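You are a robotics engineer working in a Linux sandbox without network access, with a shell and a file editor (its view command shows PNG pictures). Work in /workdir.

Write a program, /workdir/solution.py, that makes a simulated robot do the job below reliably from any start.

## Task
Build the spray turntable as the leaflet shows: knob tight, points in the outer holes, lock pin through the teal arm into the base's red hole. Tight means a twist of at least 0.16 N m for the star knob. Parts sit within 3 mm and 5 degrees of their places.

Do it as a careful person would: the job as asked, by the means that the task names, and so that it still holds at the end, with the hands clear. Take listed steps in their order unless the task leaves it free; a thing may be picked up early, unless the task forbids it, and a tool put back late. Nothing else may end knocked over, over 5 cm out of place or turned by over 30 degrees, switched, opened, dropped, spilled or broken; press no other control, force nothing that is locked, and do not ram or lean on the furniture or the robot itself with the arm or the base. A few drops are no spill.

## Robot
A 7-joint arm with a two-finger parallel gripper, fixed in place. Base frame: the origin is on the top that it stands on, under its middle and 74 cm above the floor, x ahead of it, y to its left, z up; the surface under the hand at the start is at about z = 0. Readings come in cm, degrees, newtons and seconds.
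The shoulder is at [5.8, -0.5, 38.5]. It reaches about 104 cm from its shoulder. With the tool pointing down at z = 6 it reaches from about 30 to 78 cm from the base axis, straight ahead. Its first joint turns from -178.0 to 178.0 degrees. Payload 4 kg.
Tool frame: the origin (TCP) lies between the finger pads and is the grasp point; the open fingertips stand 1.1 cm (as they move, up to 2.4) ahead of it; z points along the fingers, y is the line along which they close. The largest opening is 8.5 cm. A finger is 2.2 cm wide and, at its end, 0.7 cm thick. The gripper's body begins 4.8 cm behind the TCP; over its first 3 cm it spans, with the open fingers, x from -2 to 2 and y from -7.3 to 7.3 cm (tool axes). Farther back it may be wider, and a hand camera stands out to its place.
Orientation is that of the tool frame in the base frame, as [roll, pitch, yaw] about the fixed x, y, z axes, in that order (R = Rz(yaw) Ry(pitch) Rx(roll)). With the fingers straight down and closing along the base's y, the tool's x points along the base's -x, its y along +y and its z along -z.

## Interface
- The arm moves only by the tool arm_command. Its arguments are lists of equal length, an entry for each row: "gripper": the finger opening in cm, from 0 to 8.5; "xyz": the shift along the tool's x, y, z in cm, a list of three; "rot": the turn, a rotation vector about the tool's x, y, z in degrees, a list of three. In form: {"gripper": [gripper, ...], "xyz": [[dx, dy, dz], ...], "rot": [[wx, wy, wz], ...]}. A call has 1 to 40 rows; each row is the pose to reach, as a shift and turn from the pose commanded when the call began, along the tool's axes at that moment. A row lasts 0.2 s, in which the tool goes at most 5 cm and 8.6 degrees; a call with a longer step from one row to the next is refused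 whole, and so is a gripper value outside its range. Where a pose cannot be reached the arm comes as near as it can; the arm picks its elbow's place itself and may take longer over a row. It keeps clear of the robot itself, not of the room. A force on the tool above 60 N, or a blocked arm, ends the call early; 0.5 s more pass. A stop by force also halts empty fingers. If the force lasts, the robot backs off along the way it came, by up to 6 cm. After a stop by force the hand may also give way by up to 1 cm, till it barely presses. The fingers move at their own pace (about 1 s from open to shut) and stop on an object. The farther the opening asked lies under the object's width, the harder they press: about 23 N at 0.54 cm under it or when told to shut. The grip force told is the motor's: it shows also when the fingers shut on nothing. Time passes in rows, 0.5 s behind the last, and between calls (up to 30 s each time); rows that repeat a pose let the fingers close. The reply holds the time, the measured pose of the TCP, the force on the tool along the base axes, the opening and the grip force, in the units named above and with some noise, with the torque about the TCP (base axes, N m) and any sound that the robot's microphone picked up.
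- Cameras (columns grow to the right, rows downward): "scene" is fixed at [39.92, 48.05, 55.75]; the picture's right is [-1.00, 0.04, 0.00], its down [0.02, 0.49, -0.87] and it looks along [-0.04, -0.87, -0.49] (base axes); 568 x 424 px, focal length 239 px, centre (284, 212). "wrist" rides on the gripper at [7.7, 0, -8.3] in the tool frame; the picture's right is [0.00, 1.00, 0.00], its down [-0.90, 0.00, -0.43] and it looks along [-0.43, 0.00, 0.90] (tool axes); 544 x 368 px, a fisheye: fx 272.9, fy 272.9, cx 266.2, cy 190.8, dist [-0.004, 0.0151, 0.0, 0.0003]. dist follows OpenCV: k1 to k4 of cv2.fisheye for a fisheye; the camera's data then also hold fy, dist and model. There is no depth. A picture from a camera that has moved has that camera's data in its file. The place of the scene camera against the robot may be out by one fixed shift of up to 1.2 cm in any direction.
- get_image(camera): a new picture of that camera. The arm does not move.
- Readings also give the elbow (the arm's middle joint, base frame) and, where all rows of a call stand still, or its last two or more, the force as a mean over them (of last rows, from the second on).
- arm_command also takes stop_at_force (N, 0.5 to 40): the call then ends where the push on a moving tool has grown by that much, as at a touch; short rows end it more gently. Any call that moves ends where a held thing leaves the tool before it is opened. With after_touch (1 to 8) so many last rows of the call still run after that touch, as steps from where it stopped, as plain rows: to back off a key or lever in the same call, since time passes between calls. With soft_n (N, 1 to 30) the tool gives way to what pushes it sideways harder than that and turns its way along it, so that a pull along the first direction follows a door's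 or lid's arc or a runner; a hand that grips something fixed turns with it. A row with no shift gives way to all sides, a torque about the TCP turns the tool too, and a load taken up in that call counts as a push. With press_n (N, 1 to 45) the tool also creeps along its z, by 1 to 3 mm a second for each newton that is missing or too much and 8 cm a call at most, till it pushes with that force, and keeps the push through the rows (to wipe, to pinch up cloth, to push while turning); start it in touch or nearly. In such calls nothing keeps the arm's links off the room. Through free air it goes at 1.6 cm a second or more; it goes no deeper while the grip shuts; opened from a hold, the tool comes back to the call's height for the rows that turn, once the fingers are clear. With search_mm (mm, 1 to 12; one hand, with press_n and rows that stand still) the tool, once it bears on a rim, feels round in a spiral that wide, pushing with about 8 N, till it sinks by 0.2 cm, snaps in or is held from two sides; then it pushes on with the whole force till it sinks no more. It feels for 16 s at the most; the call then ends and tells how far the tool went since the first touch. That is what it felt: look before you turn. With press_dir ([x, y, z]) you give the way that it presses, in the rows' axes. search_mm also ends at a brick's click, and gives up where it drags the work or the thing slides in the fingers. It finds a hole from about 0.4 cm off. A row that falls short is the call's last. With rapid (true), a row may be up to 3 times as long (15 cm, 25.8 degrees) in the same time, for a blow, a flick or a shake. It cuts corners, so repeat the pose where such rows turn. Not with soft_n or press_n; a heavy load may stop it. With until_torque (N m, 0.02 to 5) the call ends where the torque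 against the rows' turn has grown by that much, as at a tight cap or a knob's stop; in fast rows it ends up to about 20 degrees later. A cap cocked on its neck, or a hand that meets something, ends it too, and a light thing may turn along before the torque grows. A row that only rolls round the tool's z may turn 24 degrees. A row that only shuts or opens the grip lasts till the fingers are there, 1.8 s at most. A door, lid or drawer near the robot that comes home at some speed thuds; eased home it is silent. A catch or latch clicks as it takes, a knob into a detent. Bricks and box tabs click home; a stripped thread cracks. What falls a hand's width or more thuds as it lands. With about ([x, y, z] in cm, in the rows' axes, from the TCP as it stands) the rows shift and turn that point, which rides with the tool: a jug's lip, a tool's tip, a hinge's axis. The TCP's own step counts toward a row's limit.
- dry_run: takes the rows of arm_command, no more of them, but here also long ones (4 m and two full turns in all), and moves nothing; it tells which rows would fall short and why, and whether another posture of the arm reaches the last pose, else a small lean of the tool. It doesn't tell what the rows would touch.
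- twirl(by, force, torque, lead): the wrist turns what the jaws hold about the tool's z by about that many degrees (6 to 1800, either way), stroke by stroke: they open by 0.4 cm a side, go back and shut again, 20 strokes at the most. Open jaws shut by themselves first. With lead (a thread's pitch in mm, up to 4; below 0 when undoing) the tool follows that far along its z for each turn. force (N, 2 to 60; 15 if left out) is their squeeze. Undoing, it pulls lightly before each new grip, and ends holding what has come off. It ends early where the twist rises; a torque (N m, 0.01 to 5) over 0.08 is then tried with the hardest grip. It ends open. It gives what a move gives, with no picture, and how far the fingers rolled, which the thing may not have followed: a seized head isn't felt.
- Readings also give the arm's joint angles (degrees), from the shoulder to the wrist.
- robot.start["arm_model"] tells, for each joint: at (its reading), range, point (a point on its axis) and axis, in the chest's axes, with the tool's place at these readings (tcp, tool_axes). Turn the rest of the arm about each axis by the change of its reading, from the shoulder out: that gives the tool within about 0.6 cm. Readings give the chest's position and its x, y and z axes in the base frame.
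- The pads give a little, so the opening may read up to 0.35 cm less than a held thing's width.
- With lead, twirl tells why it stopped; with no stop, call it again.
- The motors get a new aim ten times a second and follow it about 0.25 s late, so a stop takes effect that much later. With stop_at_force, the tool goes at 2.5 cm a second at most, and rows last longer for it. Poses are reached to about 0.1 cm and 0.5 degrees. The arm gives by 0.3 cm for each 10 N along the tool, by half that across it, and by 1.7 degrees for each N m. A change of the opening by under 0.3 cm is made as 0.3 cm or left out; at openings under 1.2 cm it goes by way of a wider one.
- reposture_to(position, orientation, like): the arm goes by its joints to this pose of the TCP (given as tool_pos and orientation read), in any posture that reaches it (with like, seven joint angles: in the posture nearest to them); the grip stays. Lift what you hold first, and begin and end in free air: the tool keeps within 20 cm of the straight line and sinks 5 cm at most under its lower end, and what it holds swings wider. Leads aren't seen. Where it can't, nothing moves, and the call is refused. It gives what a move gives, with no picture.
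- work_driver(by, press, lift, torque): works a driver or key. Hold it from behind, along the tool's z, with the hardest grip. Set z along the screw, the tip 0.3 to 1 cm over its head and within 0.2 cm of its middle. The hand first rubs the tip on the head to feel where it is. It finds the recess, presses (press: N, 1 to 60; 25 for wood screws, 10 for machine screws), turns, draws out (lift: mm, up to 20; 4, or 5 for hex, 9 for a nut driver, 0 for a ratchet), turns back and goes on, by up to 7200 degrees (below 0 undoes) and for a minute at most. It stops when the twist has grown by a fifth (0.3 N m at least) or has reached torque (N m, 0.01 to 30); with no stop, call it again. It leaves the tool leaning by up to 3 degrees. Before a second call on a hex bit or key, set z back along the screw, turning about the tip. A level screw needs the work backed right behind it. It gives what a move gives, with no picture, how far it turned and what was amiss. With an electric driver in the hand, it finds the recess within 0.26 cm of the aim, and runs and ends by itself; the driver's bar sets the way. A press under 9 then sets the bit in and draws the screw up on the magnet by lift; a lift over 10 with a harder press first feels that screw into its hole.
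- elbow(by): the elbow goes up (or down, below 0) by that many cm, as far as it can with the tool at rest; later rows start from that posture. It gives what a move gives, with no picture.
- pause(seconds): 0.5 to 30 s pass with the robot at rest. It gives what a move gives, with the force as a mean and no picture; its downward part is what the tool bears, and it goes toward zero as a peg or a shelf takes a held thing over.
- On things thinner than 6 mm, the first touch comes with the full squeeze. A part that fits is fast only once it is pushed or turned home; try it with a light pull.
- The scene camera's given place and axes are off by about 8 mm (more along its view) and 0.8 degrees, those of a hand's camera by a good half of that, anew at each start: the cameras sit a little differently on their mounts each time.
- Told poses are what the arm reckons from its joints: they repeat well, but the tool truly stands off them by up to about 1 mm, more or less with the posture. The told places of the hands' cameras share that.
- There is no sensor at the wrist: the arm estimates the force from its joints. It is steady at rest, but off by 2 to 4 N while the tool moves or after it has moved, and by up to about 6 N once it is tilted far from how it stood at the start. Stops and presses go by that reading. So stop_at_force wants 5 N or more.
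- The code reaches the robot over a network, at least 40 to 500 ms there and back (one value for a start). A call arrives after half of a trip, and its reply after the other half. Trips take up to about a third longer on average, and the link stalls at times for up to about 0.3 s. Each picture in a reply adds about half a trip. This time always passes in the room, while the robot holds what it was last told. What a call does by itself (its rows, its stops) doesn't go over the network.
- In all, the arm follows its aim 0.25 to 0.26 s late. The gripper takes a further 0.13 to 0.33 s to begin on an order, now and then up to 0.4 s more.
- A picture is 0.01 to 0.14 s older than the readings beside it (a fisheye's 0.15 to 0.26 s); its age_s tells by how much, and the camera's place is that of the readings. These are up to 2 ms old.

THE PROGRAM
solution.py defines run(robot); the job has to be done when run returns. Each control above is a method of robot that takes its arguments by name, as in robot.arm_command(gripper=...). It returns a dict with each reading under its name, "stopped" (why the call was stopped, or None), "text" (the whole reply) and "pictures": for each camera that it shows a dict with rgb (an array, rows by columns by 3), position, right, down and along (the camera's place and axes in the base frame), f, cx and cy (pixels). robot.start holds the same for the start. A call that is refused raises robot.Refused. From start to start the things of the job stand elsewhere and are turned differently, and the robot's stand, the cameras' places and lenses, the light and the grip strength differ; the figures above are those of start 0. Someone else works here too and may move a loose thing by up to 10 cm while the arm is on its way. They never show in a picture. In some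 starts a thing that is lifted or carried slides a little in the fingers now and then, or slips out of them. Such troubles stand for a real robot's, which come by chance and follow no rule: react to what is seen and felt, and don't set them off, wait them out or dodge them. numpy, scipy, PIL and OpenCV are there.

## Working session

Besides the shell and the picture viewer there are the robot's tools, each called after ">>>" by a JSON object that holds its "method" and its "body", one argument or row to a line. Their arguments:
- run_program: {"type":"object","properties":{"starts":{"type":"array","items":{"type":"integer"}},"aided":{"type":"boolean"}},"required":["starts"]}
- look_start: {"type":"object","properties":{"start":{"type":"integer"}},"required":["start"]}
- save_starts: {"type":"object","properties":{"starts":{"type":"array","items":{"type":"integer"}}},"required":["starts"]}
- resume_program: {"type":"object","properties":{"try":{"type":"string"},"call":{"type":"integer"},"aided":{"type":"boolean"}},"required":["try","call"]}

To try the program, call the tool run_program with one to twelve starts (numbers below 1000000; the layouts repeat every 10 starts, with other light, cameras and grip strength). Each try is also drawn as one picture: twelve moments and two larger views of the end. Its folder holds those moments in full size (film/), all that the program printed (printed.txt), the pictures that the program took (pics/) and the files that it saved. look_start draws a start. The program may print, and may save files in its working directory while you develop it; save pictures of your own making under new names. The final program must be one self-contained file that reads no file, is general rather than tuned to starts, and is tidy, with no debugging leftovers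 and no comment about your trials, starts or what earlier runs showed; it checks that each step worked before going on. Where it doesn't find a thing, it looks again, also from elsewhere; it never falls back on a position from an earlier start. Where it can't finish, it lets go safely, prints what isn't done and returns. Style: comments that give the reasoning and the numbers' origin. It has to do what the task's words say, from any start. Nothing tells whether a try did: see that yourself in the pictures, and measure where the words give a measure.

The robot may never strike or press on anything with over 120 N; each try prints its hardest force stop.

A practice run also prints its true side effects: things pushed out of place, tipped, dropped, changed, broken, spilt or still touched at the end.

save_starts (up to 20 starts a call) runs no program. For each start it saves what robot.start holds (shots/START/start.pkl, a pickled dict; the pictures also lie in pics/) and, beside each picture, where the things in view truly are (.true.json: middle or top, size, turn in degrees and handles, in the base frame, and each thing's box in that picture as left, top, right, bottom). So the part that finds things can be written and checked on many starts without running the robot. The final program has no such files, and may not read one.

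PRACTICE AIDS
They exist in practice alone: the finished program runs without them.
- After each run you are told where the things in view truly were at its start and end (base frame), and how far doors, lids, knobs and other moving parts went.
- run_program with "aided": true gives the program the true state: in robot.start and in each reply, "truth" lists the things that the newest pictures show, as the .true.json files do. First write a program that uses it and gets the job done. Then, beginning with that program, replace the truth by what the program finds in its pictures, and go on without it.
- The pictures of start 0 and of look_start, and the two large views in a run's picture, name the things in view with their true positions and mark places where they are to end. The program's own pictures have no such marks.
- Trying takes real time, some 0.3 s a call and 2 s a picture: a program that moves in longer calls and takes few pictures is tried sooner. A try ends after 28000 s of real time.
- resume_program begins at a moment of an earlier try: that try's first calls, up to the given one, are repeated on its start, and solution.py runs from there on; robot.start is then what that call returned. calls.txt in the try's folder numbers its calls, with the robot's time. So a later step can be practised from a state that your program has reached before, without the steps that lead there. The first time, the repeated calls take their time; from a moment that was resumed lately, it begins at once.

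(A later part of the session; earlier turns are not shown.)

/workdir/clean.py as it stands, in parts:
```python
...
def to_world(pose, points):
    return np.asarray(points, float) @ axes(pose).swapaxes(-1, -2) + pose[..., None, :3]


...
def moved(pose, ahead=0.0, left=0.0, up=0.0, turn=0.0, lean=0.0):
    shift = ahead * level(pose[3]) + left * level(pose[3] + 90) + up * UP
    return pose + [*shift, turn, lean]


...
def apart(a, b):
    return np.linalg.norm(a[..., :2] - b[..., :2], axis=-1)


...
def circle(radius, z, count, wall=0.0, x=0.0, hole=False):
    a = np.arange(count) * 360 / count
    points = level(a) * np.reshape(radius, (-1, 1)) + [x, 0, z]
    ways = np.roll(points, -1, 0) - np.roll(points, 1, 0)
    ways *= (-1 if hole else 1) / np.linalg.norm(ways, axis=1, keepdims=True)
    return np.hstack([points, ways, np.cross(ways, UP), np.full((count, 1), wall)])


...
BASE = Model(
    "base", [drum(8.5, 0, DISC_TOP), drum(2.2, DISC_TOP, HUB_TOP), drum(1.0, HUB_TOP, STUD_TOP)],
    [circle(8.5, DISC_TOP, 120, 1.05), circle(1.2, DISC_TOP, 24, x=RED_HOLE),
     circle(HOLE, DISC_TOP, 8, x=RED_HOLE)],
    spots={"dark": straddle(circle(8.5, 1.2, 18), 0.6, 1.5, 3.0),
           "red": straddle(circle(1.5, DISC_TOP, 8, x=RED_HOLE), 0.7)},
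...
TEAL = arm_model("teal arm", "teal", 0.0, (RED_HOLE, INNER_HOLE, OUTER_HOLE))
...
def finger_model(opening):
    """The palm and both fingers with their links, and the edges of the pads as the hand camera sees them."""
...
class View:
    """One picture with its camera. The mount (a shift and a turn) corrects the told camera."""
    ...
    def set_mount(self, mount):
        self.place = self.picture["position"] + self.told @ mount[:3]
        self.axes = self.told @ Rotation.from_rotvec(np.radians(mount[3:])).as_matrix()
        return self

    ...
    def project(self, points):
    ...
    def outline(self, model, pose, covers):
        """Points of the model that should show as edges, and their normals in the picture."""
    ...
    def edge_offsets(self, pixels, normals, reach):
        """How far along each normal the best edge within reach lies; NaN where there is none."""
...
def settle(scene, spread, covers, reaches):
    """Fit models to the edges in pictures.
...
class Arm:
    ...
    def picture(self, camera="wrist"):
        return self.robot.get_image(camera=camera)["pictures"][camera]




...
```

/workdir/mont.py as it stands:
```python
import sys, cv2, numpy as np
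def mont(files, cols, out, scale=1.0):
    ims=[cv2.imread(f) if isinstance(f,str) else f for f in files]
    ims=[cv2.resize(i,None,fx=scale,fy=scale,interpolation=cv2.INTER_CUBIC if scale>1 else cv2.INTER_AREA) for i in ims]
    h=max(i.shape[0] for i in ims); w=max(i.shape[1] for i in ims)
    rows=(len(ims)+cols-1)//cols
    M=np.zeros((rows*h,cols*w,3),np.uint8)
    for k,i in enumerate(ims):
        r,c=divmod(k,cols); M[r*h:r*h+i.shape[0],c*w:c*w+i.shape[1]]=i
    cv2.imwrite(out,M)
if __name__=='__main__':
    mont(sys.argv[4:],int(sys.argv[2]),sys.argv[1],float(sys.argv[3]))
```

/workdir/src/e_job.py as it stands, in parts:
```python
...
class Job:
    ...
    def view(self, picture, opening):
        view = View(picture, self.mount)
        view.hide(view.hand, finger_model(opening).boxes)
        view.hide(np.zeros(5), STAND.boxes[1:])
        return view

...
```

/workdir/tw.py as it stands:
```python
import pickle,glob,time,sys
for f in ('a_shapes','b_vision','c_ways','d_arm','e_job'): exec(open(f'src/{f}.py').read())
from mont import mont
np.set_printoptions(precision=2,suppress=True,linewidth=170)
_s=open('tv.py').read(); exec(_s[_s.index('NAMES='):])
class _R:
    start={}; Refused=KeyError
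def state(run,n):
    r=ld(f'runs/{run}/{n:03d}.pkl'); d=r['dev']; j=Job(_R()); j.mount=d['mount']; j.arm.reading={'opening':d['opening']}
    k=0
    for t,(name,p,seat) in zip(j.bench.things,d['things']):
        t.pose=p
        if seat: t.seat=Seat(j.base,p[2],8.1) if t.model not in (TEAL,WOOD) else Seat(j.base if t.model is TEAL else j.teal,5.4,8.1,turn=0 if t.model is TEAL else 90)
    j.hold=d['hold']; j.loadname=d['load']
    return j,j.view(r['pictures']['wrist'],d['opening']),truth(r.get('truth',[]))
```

View /workdir/v/a.png

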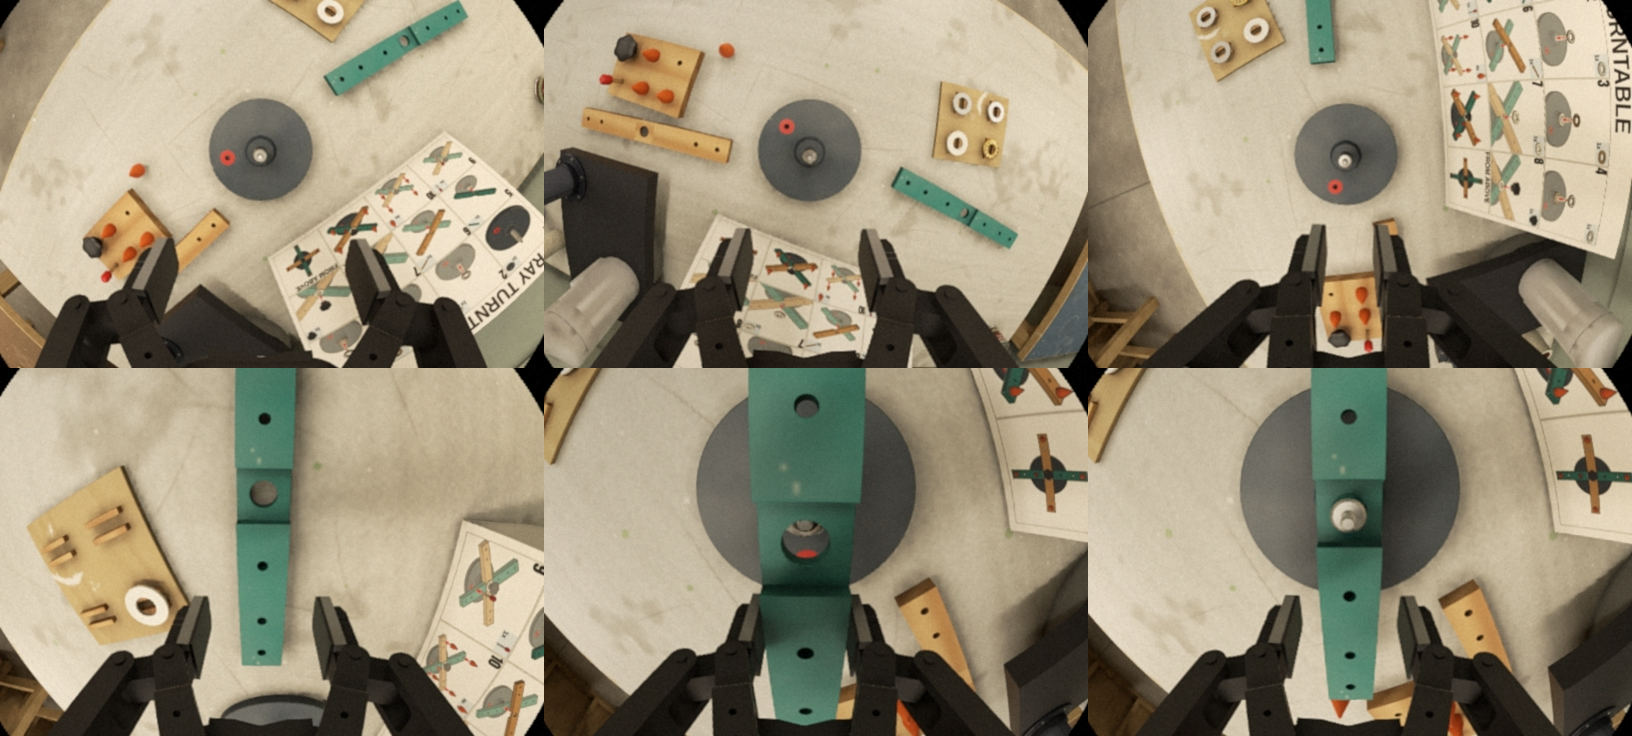

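View /workdir/v/b.png

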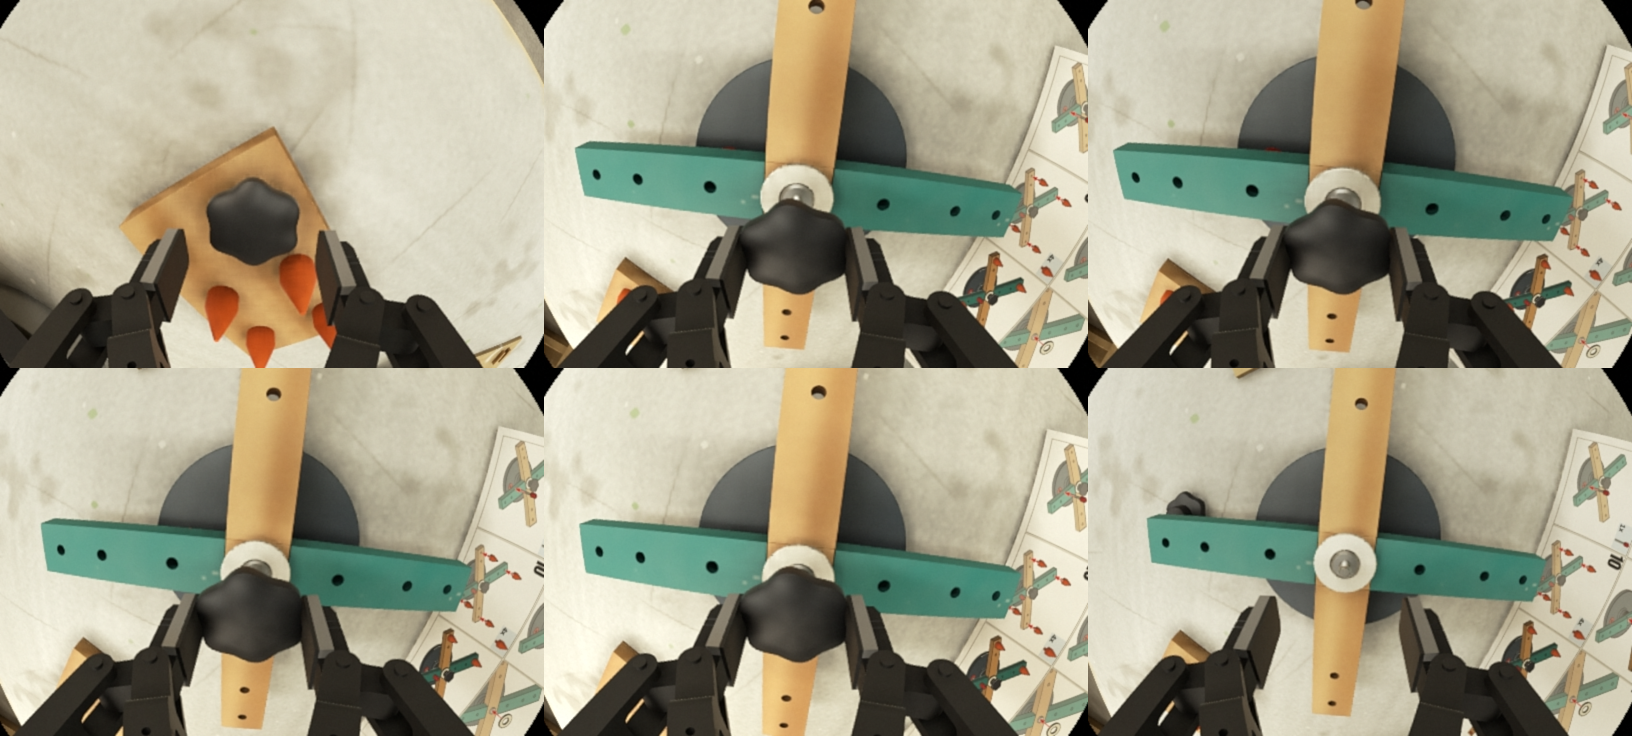

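```bash
cd /workdir && for d in runs/0{2,3}*_start*; do [ -f $d/log.txt ] && m=$(grep -m1 -o "mount \[.*\]" $d/log.txt) && echo "$(basename $d) $m $(grep -m1 'spot teal' $d/log.txt | grep -o '\[.*' | cut -c1-75) $(grep -A8 'nylon washer elbow' $d/log.txt | grep -c xx) $(awk '/plan star knob/{p=1} p&&/measure_hold/{printf "%s ",$4} /star knob elbow/{exit}' $d/log.txt | cut -c1-30)"; done | sed 's/  */ /g' | sort -t' ' -k1,1 | cut -c1-170
```

```text
020_start120 mount [-0.01 -0.51 0.3 -0.25 0.2 0.08] 0 
020_start122 mount [ 0.4 0.54 -0.55 -0.53 0.13 -0.75] 0 
020_start124 mount [-0.38 -0.27 0.58 -0.49 0.67 0.13] 0 
020_start126 mount [-0.42 0.37 0.54 -0.11 -0.31 -0.15] 0 
020_start127 mount [-0.06 0.1 -0.79 0.42 -0.22 -0.62] 0 
020_start129 mount [ 0.03 -0.23 0.14 -0.14 0.28 0.19] 0 
021_start60 mount [ 0.04 -0.21 -0.51 -0.08 -0.23 0.08] [ 63.76 -44.98 0.9 311.38 -0. ] 0 s1.00 s1.00 
021_start61 mount [-0.21 0.41 0.77 -0.06 -0.26 0.02] [ 67.61 27.14 0.9 350.46 -0. ] 0 
021_start62 mount [-0.07 0.1 1.16 -0.4 -0.26 0.02] [ 29.65 9.62 0.9 268.3 0. ] 0 s0.61 s0.46 
021_start63 mount [-0.26 0.24 0.69 -0.17 0.2 -0.14] [ 59.6 -39.7 0.9 319.14 0. ] 0 s0.94 s1.00 
021_start64 mount [ 0.25 0.22 -1.17 -0.39 0.15 -0.15] [15.66 -7.51 0.9 53.37 -0. ] 0 s0.98 s0.98 
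021_start65 mount [ 0.06 0.02 0.47 -0.01 0.11 -0.13] [ 71.07 -27.96 0.9 313.66 0. ] 0 s1.00 s0.94 
021_start66 mount [-0.62 0.09 0.12 -0.38 0.36 -0.02] [ 67.22 -34.32 0.9 325.36 0. ] 0 s1.00 s1.00 
021_start67 mount [-0.04 -0. 0.01 -0.1 0.15 -0.11] [ 64.79 -28.18 0.9 302.12 0. ] 0 s1.00 s0.92 
021_start68 mount [-0.72 -0.02 0.83 0.17 0.1 0.07] [ 65.78 -30.96 0.9 319.28 0. ] 0 s1.00 s0.98 
021_start69 mount [-0.04 0.06 0.03 -0.23 0.28 0.03] [ 56.64 -46.61 0.9 307.08 0. ] 0 s0.98 s0.96 
022_start61 mount [-0.24 0.42 0.78 -0.06 -0.19 -0.16] [ 67.6 27.2 0.9 350.67 0. ] err[-0. 0.1 -0. ] a-0.3 tilt0 0 s0.55 s0.62 
022_start67 mount [-0.05 -0. 0.01 -0.12 0.14 -0.15] [ 64.82 -28.17 0.9 302.15 0. ] err[ 0.02 -0.07 -0. ] a0.2 tilt0 0 s1.00 s1.00 
022_start69 mount [-0.03 0.06 0.03 -0.27 0.26 0.09] [ 56.64 -46.62 0.9 307.01 0. ] err[-0.16 -0.12 -0. ] a0.0 tilt0 0 s1.00 s1.00 
022_start71 mount [ 0.02 0.1 -0.51 -0.6 0.15 -0.6 ] [ 67.64 27.14 0.9 350.95 0. ] err[ 0.04 0.04 -0. ] a-0.0 tilt0 0 s1.00 s0.96 
028_start61 mount [-0.21 0.41 0.77 -0.06 -0.26 0.02] 0 
029_start106 mount [ 0.38 0.49 -0.07 -0.3 -0.17 0.29] [ 67.21 -34.27 0.9 325.23 -0. ] err[0.01 0.03 0. ] a0.2 tilt0 0 
029_start110 mount [-0.51 -0.12 0.29 -0.34 0.19 0.31] [ 63.84 -45.04 0.9 311.22 0. ] err[ 0.04 -0.04 -0. ] a0.2 tilt0 0 s1.00 s1.00 
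029_start113 mount [-0.11 -0.37 -0.05 -0.5 0.27 -0.14] [ 59.49 -39.76 0.9 319.01 0. ] err[-0.11 -0.06 0. ] a0.0 tilt0 0 s1.00 s1.00 
029_start115 mount [-0.03 -0.12 -0.07 -0.12 0.18 -0.01] [ 71.09 -27.99 0.9 313.52 0. ] err[-0.01 0.01 -0. ] a0.5 tilt0 0 s0.98 s1.00 
029_start132 mount [-0.43 0.43 -0.67 -0.17 -0.35 -0.26] [ 29.75 9.56 0.9 268.56 -0. ] err[ 0.05 -0.04 -0. ] a0.6 tilt0 0 s0.98 s0.98 
029_start134 mount [ 0.17 0.4 -0.17 -0.35 0. -0.35] [15.74 -7.35 0.9 53.41 0. ] err[ 0.14 0.15 -0. ] a0.4 tilt0 0 s0.98 s0.98 
031_start200 mount [ 0.33 -0.06 -0.55 -0.13 -0.4 -0.19] [ 63.83 -45.06 0.9 311.35 0. ] err[ 0.03 -0.06 -0. ] a0.3 tilt0 0 s1.00 s1.00 
031_start201 mount [-0.43 -0.01 -0.77 0.09 0.31 -0.15] [ 67.63 27.09 0.9 350.6 0. ] err[ 0.03 -0.01 -0. ] a-0.4 tilt0 0 s0.98 s0.98 
031_start202 mount [-0.14 0.2 -0.16 -0.27 -0.09 -0.12] [ 29.74 9.54 0.9 268.64 0. ] err[ 0.04 -0.06 -0. ] a0.6 tilt0 0 s1.00 s0.98 
031_start203 mount [-0.11 -0.03 -0.12 0.13 -0.39 0.09] [ 59.5 -39.7 0.9 319.14 -0. ] err[-0.1 0. 0. ] a0.1 tilt0 0 s1.00 s0.98 
031_start204 mount [-0.39 -0.26 -0.14 -0.19 0.19 0.31] [15.68 -7.37 0.9 53.28 0. ] err[ 0.08 0.13 -0. ] a0.3 tilt0 0 s0.96 s1.00 
031_start205 mount [-0.51 0.04 0.09 0.28 0.36 -0.13] [ 71.1 -28.04 0.9 313.46 0. ] err[-0. -0.04 -0. ] a0.5 tilt0 0 s1.00 s0.92 
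031_start206 mount [ 0.17 0.14 -0.48 -0.19 0.18 0. ] [ 67.23 -34.31 0.9 325.19 0. ] err[ 0.03 -0.01 -0. ] a0.2 tilt0 0 s1.00 s0.98 
031_start207 mount [-0.34 -0.49 -0.15 -0.2 -0.05 -0.08] [ 64.8 -28.12 0.9 302.15 -0. ] err[ 0. -0.02 0. ] a0.2 tilt0 0 s0.96 s1.00 
031_start208 mount [-0.23 -0.1 -0.19 -0.51 0.31 -0.16] [ 65.83 -30.87 0.9 319.23 0. ] err[ 0.13 0.13 -0. ] a0.2 tilt0 0 s1.00 s1.00 
031_start209 mount [ 0.52 0.21 -0.41 0.24 0.04 0.37] [ 56.78 -46.49 0.9 307.22 0. ] err[-0.02 0.01 -0. ] a0.2 tilt0 0 s0.98 s0.98 
031_start211 mount [-0.67 0.35 -0.15 -0.04 0.13 0.3 ] [ 67.66 27.1 0.9 350.61 0. ] err[ 0.06 -0. -0. ] a-0.4 tilt0 0 s1.00 s0.94 
031_start217 mount [-0.05 -0.12 0.29 -0.18 -0. 0.37] [ 64.77 -28.13 0.9 302.29 -0. ] err[-0.03 -0.03 -0. ] a0.3 tilt0 0 s0.98 s1.00 
033_start202 mount [-0.16 0.2 -0.16 -0.28 -0.02 -0.23] [ 29.77 9.55 0.9 268.78 0. ] err[ 0.07 -0.05 -0. ] a0.8 tilt0 0 s0.31 s0.30 
033_start212 mount [-0.36 -0.21 0.06 -0.47 0.17 0.06] [ 29.64 9.62 0.9 268.34 0. ] err[-0.06 0.02 -0. ] a0.3 tilt0 0 s0.94 s1.00 
033_start213 mount [-0.39 -0.1 -0.23 -0.35 0.17 -0.42] [ 59.66 -39.66 0.9 319.52 0. ] err[0.06 0.04 0. ] a0.5 tilt0 0 s1.00 s1.00 
033_start214 mount [-0.1 -0.19 0.9 0.23 -0.05 -0.28] [15.72 -7.42 0.9 53.25 0. ] err[ 0.12 0.08 -0. ] a0.2 tilt0 0 s0.98 s0.98 
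033_start215 mount [-0.22 -0.31 0.58 -0.09 0.14 0.37] [ 71.11 -28.01 0.9 313.45 0. ] err[ 0.01 -0.01 -0. ] a0.4 tilt0 0 s1.00 s0.98 
033_start216 mount [ 0.25 0.14 0.3 0.08 0.08 -0.45] [ 67.22 -34.3 0.9 325.31 0. ] err[ 0.02 -0. -0. ] a0.3 tilt0 0 s1.00 s1.00 
033_start218 mount [-0.27 -0.35 0.5 0.55 0.52 -0.67] [ 65.7 -30.97 0.9 319.35 -0. ] err[-0. 0.03 0. ] a0.4 tilt0 0 s1.00 s0.98 
033_start219 mount [-0.4 -0.29 0.34 -0.35 0.12 -0.05] [ 56.91 -46.41 0.9 307.3 -0. ] err[0.11 0.09 0. ] a0.3 tilt0 0 s1.00 s1.00 
033_start220 mount [ 0.01 0.08 -0.59 -0.08 0.5 0.13] [ 63.71 -45.02 0.9 311.32 -0. ] err[-0.09 -0.02 0. ] a0.3 tilt0 0 s1.00 s0.98 
033_start221 mount [ 0.4 0.33 0.56 0.04 -0.41 -0.13] [ 67.53 27.09 0.9 350.89 0. ] err[-0.07 -0.01 -0. ] a-0.1 tilt0 0 s0.96 s0.98 
033_start222 mount [ 0.06 0.48 -0.65 0.06 0.16 0.11] [ 29.73 9.57 0.9 268.32 0. ] err[ 0.03 -0.03 -0. ] a0.3 tilt0 0 s0.98 s0.98 
033_start227 mount [ 0.06 -0.2 0.42 -0.23 -0.08 0.09] [ 64.85 -28.33 0.9 302.15 0. ] err[ 0.05 -0.23 0. ] a0.2 tilt0 0 s1.00 s1.00 
034_start20 mount [ 0.03 -0.28 0.6 0.25 -0.12 0.39] 0 
034_start21 mount [-0.21 -0.25 -0.24 -0.06 -0.14 0.11] 0 
034_start23 mount [-0.22 -0.16 0.3 -0.13 -0.42 0.62] 0 
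034_start24 mount [ 0.36 0.47 -1.18 -0.25 -0.56 0.18] 0 
034_start26 mount [ 0.15 -0.25 -0.04 -0.42 -0.22 -0.32] 0 
034_start27 mount [-0.22 -0.31 -1. -0.31 -0.52 0.05] 0 
034_start28 mount [-0.36 0.43 -0.57 -0.24 0.01 0.44] 0 
034_start29 mount [-0.12 0. 0.25 0.07 0.51 -0.36] 0 
035_start22 mount [-0.04 -0.08 -0.17 -0.46 -0.04 -0.34] 0 
036_start230 mount [ 0.08 -0.12 -0.61 -0.33 0.46 0.04] [ 63.7 -44.9 0.9 311.33 -0. ] err[-0.1 0.1 0. ] a0.3 tilt0 0 s1.00 s1.00 s0.93 s0.94 s0.83 
036_start231 mount [-0.37 0.07 -1.19 -0.07 0.32 -0.47] [ 67.59 27.08 0.9 350.71 0. ] err[-0.01 -0.02 -0. ] a-0.3 tilt0 0 s1.00 s1.00 s0.90 s0.90 s0.56 
036_start234 mount [-0.47 -0.62 0.24 -0.28 0.29 -0.21] [15.67 -7.43 0.9 53.36 0. ] err[ 0.07 0.07 -0. ] a0.4 tilt0 0 s1.00 s0.81 s0.98 s0.95 s0.82 
036_start237 mount [ 0.14 -0.34 0.27 0.07 -0.15 -0.14] [ 64.8 -28.13 0.9 302.15 0. ] err[-0. -0.03 -0. ] a0.1 tilt0 0 s1.00 s1.00 s0.91 s0.96 s0.77 
038_start300 mount [-0.01 0.41 0.14 -0.48 0.22 0.17] [ 63.68 -44.93 0.9 311.74 0. ] 0 s1.00 s1.00 
038_start301 mount [ 0.06 -0.32 -1.22 -0.66 0.71 -0.41] [ 67.58 27.13 0.61 350.81 -0.02] 0 
038_start302 mount [ 0.05 -0.48 -0.09 -0.11 0.13 -0.15] [ 29.68 9.61 0.9 268.51 0. ] 0 s0.92 s1.00 
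038_start303 mount [-0.21 -0.03 -1.2 -0.11 -0.29 -0.03] [ 59.49 -39.63 0.64 319.34 -0.15] 0 s0.98 s0.98 
038_start304 mount [ 0.56 0.11 0.39 -0.25 0.08 -0.39] [15.65 -7.43 0.9 53.38 0. ] 0 s1.00 s0.96 
038_start305 mount [-0.49 -0.17 -0.3 0.11 0.75 0.04] [ 70.98 -28.05 0.9 313.28 0. ] 0 s0.96 s0.96 
038_start306 mount [-0.24 0.27 -0.06 -0.04 0.45 0.06] [ 67.36 -34.27 0.9 325.42 0. ] 0 s1.00 s0.98 
038_start307 mount [ 0.2 0.05 -0.7 0.72 0.06 -0.43] [ 64.91 -28.13 0.9 302.36 0. ] 0 s0.96 s0.94 
038_start308 mount [ 0.12 -0.1 1.19 -0.01 -0.08 -0.03] [ 65.72 -30.79 0.9 319.11 -0. ] 0 s1.00 s0.98 
038_start309 mount [ 0.56 0.03 0.3 -0.08 0.59 -0.43] [ 56.8 -46.51 0.9 307.16 0. ] 0 s0.49 s0.67 s0.58 s0.58 
```

```bash
cd /workdir && cat > t100.py <<'E'
# bundle adjust: mount + focal scale from pads, base and teal on the table
exec(open('tw.py').read())
def setm(view,m,fs):
    v=copy.copy(view); v.picture=dict(view.picture); v.picture['f']*=1+fs/100; v.picture['fy']*=1+fs/100; return v.set_mount(m)
for run in sys.argv[1:]:
    S=[state(run,n) for n in range(1,22)]
    j=S[3][0]; m0=j.mount; base=j.base.pose; teal=j.teal.pose
    raw=[View(s[1].picture) for s in S]
    op=[s[0].arm.opening for s in S]
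    free=[k for k in range(21) if not S[k][0].loadname]
    tk=[k for k in free if k>15 and apart(raw[k].hand,teal)<10]
    bk=[k for k in free if k<3 or apart(raw[k].hand,base)<8]
    def scene(q,parts,ks=None):
        m=m0+q[:6]; out=[]
        if 'p' in parts: out+=[(setm(raw[k],m,q[6]),finger_model(op[k]),raw[k].hand) for k in (0,1,2)]
        if 'B' in parts: out+=[(setm(S[k][1],m,q[6]),BASE,moved(base,q[7],q[8],0,q[9])) for k in (0,1,2)]
        if 'b' in parts: out+=[(setm(S[k][1],m,q[6]),BASE,moved(base,q[7],q[8],0,q[9])) for k in bk if k>2]
        if 't' in parts: out+=[(setm(S[k][1],m,q[6]),TEAL,moved(teal,q[10],q[11],0,q[12])) for k in tk]
        return out
    print(run,m0,'f',raw[0].picture['f'],raw[0].picture['dist'],tk,bk)
    for parts,fs in (('pB',0),('pB',3),('Bbt',0),('Bbt',3),('pBbt',0),('pBbt',3)):
        q,sh=settle(lambda q:scene(q,parts),[1,1,1,1.5,1.5,1.5,fs,1,1,5,1,1,5],(),(4,3,2,1.5,1.5))
        print('  ',parts.ljust(5),m0+q[:6],'f%% %.2f share %.2f'%(q[6],sh))
E
OMP_NUM_THREADS=1 timeout 500 python t100.py 038_start301 038_start303 036_start231 038_start308 038_start309 038_start304 038_start302 021_start62 021_start64
```

```text
038_start301 [ 0.06 -0.32 -1.22 -0.66  0.71 -0.41] f 272.9 [-0.    0.02  0.    0.  ] [18, 19] [0, 1, 2, 7, 12, 17]
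   pB    [ 0.05 -0.32 -1.21 -0.66  0.71 -0.42] f% -0.00 share 0.99
   pB    [ 0.05 -0.33 -1.01 -0.73  0.73 -0.44] f% -1.14 share 0.99
   Bbt   [ 0.13 -0.28 -1.51 -0.67  0.59 -0.18] f% -0.00 share 0.99
   Bbt   [ 0.13 -0.28 -1.47 -0.68  0.59 -0.18] f% -0.18 share 0.99
   pBbt  [ 0.15 -0.31 -1.5  -0.7   0.51  0.17] f% -0.00 share 0.91
   pBbt  [ 0.08 -0.38 -1.24 -0.82  0.68 -0.36] f% -1.00 share 0.92
038_start303 [-0.21 -0.03 -1.2  -0.11 -0.29 -0.03] f 272.9 [-0.    0.02  0.    0.  ] [18, 19] [0, 1, 2, 7, 12, 17]
   pB    [-0.21 -0.03 -1.2  -0.11 -0.29 -0.02] f% -0.00 share 0.99
   pB    [-0.21 -0.03 -1.02 -0.15 -0.29  0.02] f% -1.00 share 1.00
   Bbt   [-0.22  0.03 -1.44 -0.07 -0.27 -0.07] f% -0.00 share 0.98
   Bbt   [-0.23  0.02 -1.39 -0.09 -0.26 -0.08] f% -0.19 share 0.98
   pBbt  [-0.15 -0.05 -1.43 -0.15 -0.41  0.29] f% -0.00 share 0.90
   pBbt  [-0.2  -0.06 -1.2  -0.2  -0.31  0.05] f% -0.89 share 0.96
036_start231 [-0.37  0.07 -1.19 -0.07  0.32 -0.47] f 272.9 [-0.    0.02  0.    0.  ] [] [0, 1, 2, 7, 12, 17]
   pB    [-0.37  0.07 -1.19 -0.08  0.33 -0.47] f% -0.00 share 0.98
   pB    [-0.34  0.08 -0.99 -0.11  0.27 -0.27] f% -0.97 share 0.99
   Bbt   [-0.33  0.13 -1.37 -0.04  0.28 -0.56] f% -0.00 share 0.99
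   Bbt   [-0.34  0.11 -1.27 -0.08  0.3  -0.56] f% -0.39 share 0.99
   pBbt  [-0.35  0.04 -1.33 -0.13  0.27 -0.35] f% -0.00 share 0.94
   pBbt  [-0.36  0.06 -1.07 -0.16  0.3  -0.43] f% -1.04 share 0.98
038_start308 [ 0.12 -0.1   1.19 -0.01 -0.08 -0.03] f 272.9 [-0.    0.02  0.    0.  ] [18, 19] [0, 1, 2, 7, 12, 17]
   pB    [ 0.13 -0.1   1.19 -0.01 -0.08 -0.03] f% -0.00 share 0.99
   pB    [ 0.13 -0.1   1.21 -0.01 -0.08 -0.02] f% -0.12 share 0.98
   Bbt   [ 0.01 -0.13  1.16 -0.03  0.05  0.34] f% 0.00 share 0.98
   Bbt   [ 0.01 -0.13  1.14 -0.03  0.04  0.34] f% 0.07 share 0.98
   pBbt  [ 0.12 -0.08  1.17  0.08 -0.03  0.04] f% -0.00 share 0.99
   pBbt  [ 0.12 -0.08  1.2   0.09 -0.02  0.03] f% -0.17 share 0.99
038_start309 [ 0.56  0.03  0.3  -0.08  0.59 -0.43] f 272.9 [-0.    0.02  0.    0.  ] [] [0, 1, 2, 5, 6, 7, 12, 17]
   pB    [ 0.56  0.03  0.3  -0.08  0.6  -0.45] f% -0.00 share 1.00
   pB    [ 0.56  0.03  0.31 -0.09  0.6  -0.44] f% -0.11 share 1.00
   Bbt   [ 0.65  0.08  0.29 -0.03  0.51 -0.66] f% -0.00 share 1.00
   Bbt   [ 0.65  0.08  0.33 -0.04  0.52 -0.66] f% -0.14 share 1.00
   pBbt  [ 0.58  0.03  0.3  -0.08  0.55 -0.34] f% -0.00 share 0.99
   pBbt  [ 0.58  0.04  0.33 -0.09  0.56 -0.34] f% -0.16 share 0.99
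038_start304 [ 0.56  0.11  0.39 -0.25  0.08 -0.39] f 272.9 [-0.    0.02  0.    0.  ] [18, 19] [0, 1, 2, 7, 12, 17]
   pB    [ 0.56  0.11  0.39 -0.25  0.08 -0.39] f% -0.00 share 0.99
   pB    [ 0.56  0.11  0.41 -0.26  0.09 -0.4 ] f% -0.17 share 1.00
   Bbt   [ 0.42  0.19  0.38 -0.17  0.29 -0.59] f% -0.00 share 0.97
   Bbt   [ 0.41  0.19  0.43 -0.18  0.31 -0.62] f% -0.22 share 0.97
   pBbt  [ 0.53  0.12  0.37 -0.25  0.17 -0.51] f% -0.00 share 0.97
   pBbt  [ 0.53  0.12  0.42 -0.26  0.17 -0.5 ] f% -0.26 share 0.97
038_start302 [ 0.05 -0.48 -0.09 -0.11  0.13 -0.15] f 272.9 [-0.    0.02  0.    0.  ] [] [0, 1, 2, 3, 4, 5, 10, 15, 20]
   pB    [ 0.05 -0.48 -0.09 -0.11  0.13 -0.15] f% -0.00 share 1.00
   pB    [ 0.05 -0.48 -0.03 -0.12  0.13 -0.13] f% -0.34 share 0.99
   Bbt   [ 0.1  -0.35 -0.12  0.04  0.05  0.03] f% -0.00 share 1.00
   Bbt   [ 0.1  -0.37 -0.03  0.    0.05 -0.  ] f% -0.34 share 1.00
   pBbt  [ 0.06 -0.46 -0.1  -0.07  0.11 -0.06] f% -0.00 share 0.99
   pBbt  [ 0.06 -0.46  0.02 -0.1   0.1  -0.05] f% -0.57 share 1.00
021_start62 [-0.07  0.1   1.16 -0.4  -0.26  0.02] f 272.9 [-0.    0.02  0.    0.  ] [] [0, 1, 2, 3, 4, 5, 10, 15, 20]
   pB    [-0.07  0.1   1.16 -0.4  -0.26  0.01] f% -0.00 share 1.00
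   pB    [-0.07  0.1   1.16 -0.41 -0.26  0.02] f% -0.05 share 1.00
   Bbt   [-0.12  0.18  1.15 -0.3  -0.15 -0.18] f% -0.00 share 1.00
   Bbt   [-0.12  0.18  1.16 -0.31 -0.15 -0.17] f% -0.06 share 1.00
   pBbt  [-0.09  0.11  1.15 -0.37 -0.18 -0.14] f% -0.00 share 1.00
   pBbt  [-0.09  0.11  1.19 -0.38 -0.19 -0.13] f% -0.19 share 1.00
021_start64 [ 0.25  0.22 -1.17 -0.39  0.15 -0.15] f 272.9 [-0.    0.02  0.    0.  ] [] [0, 1, 2, 7, 12, 16, 17, 18]
   pB    [ 0.24  0.22 -1.17 -0.39  0.16 -0.16] f% 0.00 share 1.00
   pB    [ 0.24  0.22 -1.17 -0.38  0.15 -0.16] f% 0.01 share 1.00
   Bbt   [ 0.3   0.29 -1.14 -0.29  0.1  -0.32] f% -0.00 share 1.00
   Bbt   [ 0.3   0.28 -1.11 -0.31  0.11 -0.36] f% -0.14 share 1.00
   pBbt  [ 0.27  0.23 -1.15 -0.35  0.09 -0.03] f% -0.00 share 1.00
   pBbt  [ 0.27  0.23 -1.14 -0.36  0.09 -0.04] f% -0.05 share 1.00
```

```bash
cd /workdir && cat > t101.py <<'E'
exec(open('tw.py').read())
run=sys.argv[1]; ims=[]
for m in eval(sys.argv[2]):
  for n in (1,2,3):
    j,v,_=state(run,n); v=View(v.picture,np.array(m)); M=finger_model(j.arm.opening)
    p,nm=v.outline(M,v.hand,()); uv=v.project(to_world(v.hand,p))
    K=5; im=cv2.resize(np.uint8(np.clip((v.picture['rgb'][...,::-1]/255.)**0.6*255,0,255)),None,fx=K,fy=K,interpolation=cv2.INTER_CUBIC)
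    for a in uv: cv2.circle(im,tuple(np.int32((a+0.5)*K)),2,(0,0,255),-1)
    c=np.int32(uv[uv[:,0]>uv[:,0].mean()].mean(0)*K)
    ims.append(im[c[1]-250:c[1]+250,c[0]-200:c[0]+200])
    off=v.edge_offsets(uv,nm,3); print(m[2],n,j.arm.opening,np.round(off,1)[::3])
mont(ims,3,'v/a.png',1)
E
OMP_NUM_THREADS=1 python t101.py 038_start301 "[[0.05,-0.32,-1.21,-0.66,0.71,-0.42],[0.13,-0.31,-1.5,-0.67,0.59,-0.3]]"
```

```text
-1.21 1 8.53 [ 1.  -2.   0.2 -0.2 -0.2 -0.4 -0.4 -0.5 -0.4 -0.4 -0.7 -2.3 -3.2  0.7 -0.4 -0.1 -0.1  0.3  0.3  0.3  0.4  0.1  0.4  0.1  0.3  0.1  0.1 -0.9]
-1.21 2 5.53 [ 0.2 -0.1 -0.  -0.2 -0.  -0.1 -0.4 -0.2 -0.2 -0.2 -0.1  0.1 -0.   0.  -0.1  0.3  0.2 -0.1 -0.2  0.2  0.1  0.1  0.3  0.2 -0.   0.1 -0.  -0.3]
-1.21 3 2.45 [ 0.2 -0.2 -0.2 -0.1 -0.2 -0.1  0.1  0.1  0.1  0.1  0.   0.2  0.1 -0.2 -0.5  1.5 -0.4 -0.1 -0.5 -0.2 -0.5 -0.5 -0.3 -0.7 -0.1 -0.6 -0.5  0.2]
-1.5 1 8.53 [ 1.9 -0.2 -2.1 -1.4 -1.5 -1.5 -0.5 -0.8 -0.6 -0.8 -0.9  nan -3.   nan  1.8 -1.9 -1.6 -0.8  3.1  3.1  1.5  1.9  2.1  1.9  2.2  2.   2.3  nan]
-1.5 2 5.53 [ 1.2  1.   0.9 -0.6 -0.4 -0.6 -0.2 -0.4 -0.1 -0.1  0.1 -0.  -0.1  2.5 -1.4 -1.2 -0.9  1.8  1.8  2.   1.5  1.5  1.8  1.5  1.5  1.8  1.8 -3.1]
-1.5 3 2.45 [ 1.1  0.7  0.8  0.2  0.1  0.1  0.5  0.4  0.6  0.5  0.5  0.4  0.5  2.1  2.4  0.2  0.6  1.4  0.8  1.   0.6  0.6  0.8  0.6  0.9  0.9  0.8 -2.2]
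```

View /workdir/v/a.png

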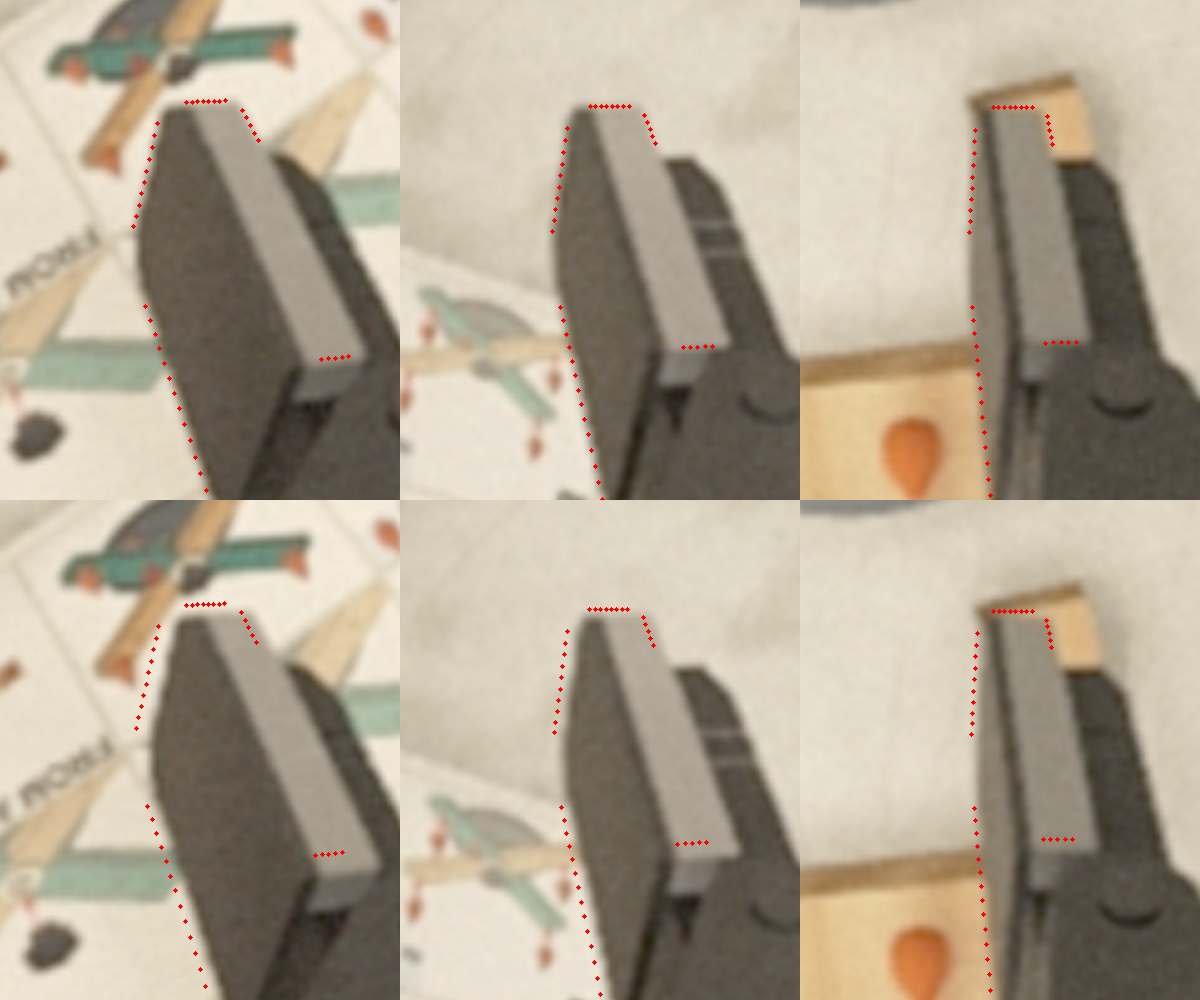

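```bash
cd /workdir && cat > t100.py <<'E'
# bundle adjust: mount + lens + height offset from pads, base and teal on the table
exec(open('tw.py').read())
def setm(view,m,L):
    v=copy.copy(view); P=v.picture=dict(view.picture); P['f']*=1+L[0]/100; P['fy']*=1+(L[0]+L[4])/100; P['dist']=[P['dist'][0]+L[1]/100,*P['dist'][1:]]; P['cx']+=L[2]; P['cy']+=L[3]; return v.set_mount(m)
for run in sys.argv[1:]:
    S=[state(run,n) for n in range(1,22)]
    j=S[3][0]; m0=j.mount; base=j.base.pose; teal=j.teal.pose
    raw=[View(s[1].picture) for s in S]
    op=[s[0].arm.opening for s in S]
    free=[k for k in range(21) if not S[k][0].loadname]
    tk=[k for k in free if k>15 and apart(raw[k].hand,teal)<10]
    bk=[k for k in free if k<3 or apart(raw[k].hand,base)<8]
    def scene(q):
        m=m0+q[:6]; out=[]; L=q[13:18]
        out+=[(setm(raw[k],m,L),finger_model(op[k]),raw[k].hand) for k in (0,1,2)]
        out+=[(setm(S[k][1],m,L),BASE,moved(base,q[7],q[8],q[6],q[9])) for k in bk]
        out+=[(setm(S[k][1],m,L),TEAL,moved(teal,q[10],q[11],q[6],q[12])) for k in tk]
        return out
    print(run,m0,{k:raw[0].picture[k] for k in ('f','fy','cx','cy','dist')})
    for name,dz,L in (('none',0,[0]*5),('dz',1,[0]*5),('f',0,[3,0,0,0,0]),('f k1',0,[3,5,0,0,0]),('lens',0,[3,5,5,5,1]),('all',1,[3,5,5,5,1])):
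        q,sh=settle(scene,[1,1,1,1.5,1.5,1.5,dz,1,1,5,1,1,5,*L],(),(4,3,2,1.5,1.5))
        E=[]
        for v,M,p in scene(q):
            pts,nm=v.outline(M,p,()); E.append(v.edge_offsets(v.project(to_world(p,pts)),nm,2))
        print('  ',name.ljust(5),m0+q[:6],'dz %.2f'%q[6],q[13:],'share %.2f'%sh,'med err %.3f'%np.nanmean(np.minimum(np.abs(np.concatenate(E)),1)))
E
OMP_NUM_THREADS=1 timeout 550 python t100.py 038_start301 038_start303 036_start231 038_start308 038_start304 038_start302
```

```text
038_start301 [ 0.06 -0.32 -1.22 -0.66  0.71 -0.41] {'f': 272.9, 'fy': 272.9, 'cx': 266.2, 'cy': 190.8, 'dist': array([-0.  ,  0.02,  0.  ,  0.  ])}
   none  [ 0.15 -0.31 -1.5  -0.7   0.51  0.17] dz -0.00 [-0. -0.  0. -0. -0.] share 0.91 med err 0.307
   dz    [ 0.06 -0.32 -1.21 -0.63  0.7  -0.39] dz -0.30 [-0. -0.  0. -0. -0.] share 0.98 med err 0.252
   f     [ 0.07 -0.38 -1.24 -0.82  0.69 -0.36] dz -0.00 [-1.01 -0.    0.   -0.   -0.  ] share 0.92 med err 0.324
   f k1  [ 0.08 -0.37 -1.21 -0.81  0.68 -0.34] dz -0.00 [-0.9  -1.58  0.   -0.    0.  ] share 0.93 med err 0.323
   lens  [ 0.08 -0.37 -1.2   0.1   0.81 -0.34] dz -0.00 [-0.89 -1.7   0.63 -4.27  0.01] share 0.94 med err 0.320
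   all   [ 0.06 -0.33 -1.18  0.01  0.91 -0.41] dz -0.25 [-0.23 -0.46  0.98 -3.24 -0.08] share 0.98 med err 0.246
038_start303 [-0.21 -0.03 -1.2  -0.11 -0.29 -0.03] {'f': 272.9, 'fy': 272.9, 'cx': 266.2, 'cy': 190.8, 'dist': array([-0.  ,  0.02,  0.  ,  0.  ])}
   none  [-0.15 -0.05 -1.43 -0.15 -0.41  0.29] dz -0.00 [-0. -0.  0. -0. -0.] share 0.91 med err 0.280
   dz    [-0.21 -0.   -1.17 -0.01 -0.3   0.01] dz -0.28 [-0. -0.  0. -0. -0.] share 0.98 med err 0.208
   f     [-0.2  -0.06 -1.19 -0.2  -0.31  0.05] dz -0.00 [-0.89 -0.   -0.   -0.   -0.  ] share 0.96 med err 0.281
   f k1  [-0.2  -0.06 -1.16 -0.2  -0.31  0.04] dz -0.00 [-0.77 -1.58  0.   -0.    0.  ] share 0.96 med err 0.273
   lens  [-0.2  -0.06 -1.17  0.1  -0.25  0.06] dz -0.00 [-0.77 -1.59  0.29 -1.39  0.03] share 0.96 med err 0.273
   all   [-0.21 -0.   -1.11 -0.1  -0.27  0.01] dz -0.24 [-0.4  -0.2   0.1   0.3   0.08] share 0.98 med err 0.198
036_start231 [-0.37  0.07 -1.19 -0.07  0.32 -0.47] {'f': 272.9, 'fy': 272.9, 'cx': 266.2, 'cy': 190.8, 'dist': array([-0.  ,  0.02,  0.  ,  0.  ])}
   none  [-0.35  0.04 -1.33 -0.13  0.26 -0.33] dz -0.00 [-0. -0. -0. -0. -0.] share 0.94 med err 0.321
   dz    [-0.36  0.09 -1.16 -0.03  0.3  -0.43] dz -0.22 [-0. -0.  0. -0. -0.] share 0.99 med err 0.233
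   f     [-0.36  0.06 -1.07 -0.16  0.31 -0.44] dz -0.00 [-1.03 -0.    0.   -0.   -0.  ] share 0.98 med err 0.267
   f k1  [-0.36  0.06 -1.05 -0.16  0.31 -0.46] dz -0.00 [-0.98 -1.07  0.   -0.    0.  ] share 0.98 med err 0.264
   lens  [-0.37  0.05 -1.06  0.68  0.3  -0.47] dz -0.00 [-0.96 -0.85 -0.06 -3.99 -0.03] share 0.99 med err 0.259
   all   [-0.36  0.07 -1.13  0.73  0.65 -0.47] dz -0.18 [-0.27  0.25  1.62 -3.79 -0.1 ] share 0.99 med err 0.219
038_start308 [ 0.12 -0.1   1.19 -0.01 -0.08 -0.03] {'f': 272.9, 'fy': 272.9, 'cx': 266.2, 'cy': 190.8, 'dist': array([-0.  ,  0.02,  0.  ,  0.  ])}
   none  [ 0.12 -0.08  1.17  0.08 -0.03  0.04] dz -0.00 [-0.  0. -0. -0. -0.] share 0.99 med err 0.321
   dz    [ 0.12 -0.08  1.2   0.12 -0.04  0.05] dz -0.06 [ 0.  0. -0.  0.  0.] share 0.98 med err 0.305
   f     [ 0.12 -0.08  1.2   0.09 -0.02  0.03] dz -0.00 [-0.17  0.   -0.    0.    0.  ] share 0.99 med err 0.318
   f k1  [ 0.12 -0.09  1.19  0.08 -0.02  0.04] dz -0.00 [-0.32  1.   -0.    0.    0.  ] share 0.99 med err 0.312
   lens  [ 0.12 -0.08  1.19 -0.01 -0.35  0.07] dz -0.00 [-0.34  0.98 -1.54  0.43  0.03] share 0.99 med err 0.311
   all   [ 0.12 -0.07  1.16 -0.2  -0.41  0.09] dz -0.09 [ 0.09  1.01 -1.65  1.6   0.09] share 0.99 med err 0.287
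038_start304 [ 0.56  0.11  0.39 -0.25  0.08 -0.39] {'f': 272.9, 'fy': 272.9, 'cx': 266.2, 'cy': 190.8, 'dist': array([-0.  ,  0.02,  0.  ,  0.  ])}
   none  [ 0.53  0.12  0.37 -0.25  0.17 -0.5 ] dz -0.00 [-0.  0. -0. -0. -0.] share 0.97 med err 0.271
   dz    [ 0.52  0.11  0.42 -0.23  0.18 -0.57] dz -0.07 [ 0.  0. -0.  0.  0.] share 0.97 med err 0.240
   f     [ 0.53  0.12  0.42 -0.26  0.17 -0.49] dz -0.00 [-0.26  0.   -0.    0.    0.  ] share 0.97 med err 0.266
   f k1  [ 0.52  0.11  0.38 -0.26  0.19 -0.56] dz -0.00 [-0.36  1.7  -0.    0.    0.  ] share 0.96 med err 0.261
   lens  [ 0.52  0.11  0.39 -0.37  0.02 -0.55] dz -0.00 [-0.39  1.65 -0.79  0.53  0.04] share 0.96 med err 0.258
   all   [ 0.51  0.12  0.41 -0.76  0.07 -0.58] dz -0.07 [-0.02  0.57 -0.62  2.58  0.03] share 0.97 med err 0.233
038_start302 [ 0.05 -0.48 -0.09 -0.11  0.13 -0.15] {'f': 272.9, 'fy': 272.9, 'cx': 266.2, 'cy': 190.8, 'dist': array([-0.  ,  0.02,  0.  ,  0.  ])}
   none  [ 0.06 -0.46 -0.1  -0.08  0.11 -0.05] dz -0.00 [-0.  0.  0. -0. -0.] share 1.00 med err 0.241
   dz    [ 0.06 -0.46 -0.04 -0.04  0.11 -0.06] dz -0.10 [-0.  0.  0.  0. -0.] share 1.00 med err 0.199
   f     [ 0.06 -0.46  0.02 -0.1   0.1  -0.05] dz -0.00 [-0.57  0.    0.    0.    0.  ] share 1.00 med err 0.208
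   f k1  [ 0.07 -0.47 -0.03 -0.1   0.1  -0.04] dz -0.00 [-0.56  1.38  0.    0.    0.  ] share 1.00 med err 0.206
   lens  [ 0.06 -0.46 -0.01 -0.59  0.38 -0.08] dz -0.00 [-0.61  1.15  1.29  2.35  0.03] share 1.00 med err 0.201
   all   [ 0.06 -0.45 -0.06 -0.7   0.35 -0.1 ] dz -0.09 [-0.19  1.77  1.14  3.11 -0.02] share 1.00 med err 0.182
```

>>> {"method": "save_starts", "body": {
  "starts": [301,303,231,302,64,308,309,62]
}}

```text
shots/301: start.pkl, pics/000_scene.true.json, pics/000_wrist.true.json
shots/303: start.pkl, pics/000_scene.true.json, pics/000_wrist.true.json
shots/231: start.pkl, pics/000_scene.true.json, pics/000_wrist.true.json
shots/302: start.pkl, pics/000_scene.true.json, pics/000_wrist.true.json
shots/64: start.pkl, pics/000_scene.true.json, pics/000_wrist.true.json
shots/308: start.pkl, pics/000_scene.true.json, pics/000_wrist.true.json
shots/309: start.pkl, pics/000_scene.true.json, pics/000_wrist.true.json
shots/62: start.pkl, pics/000_scene.true.json, pics/000_wrist.true.json
```

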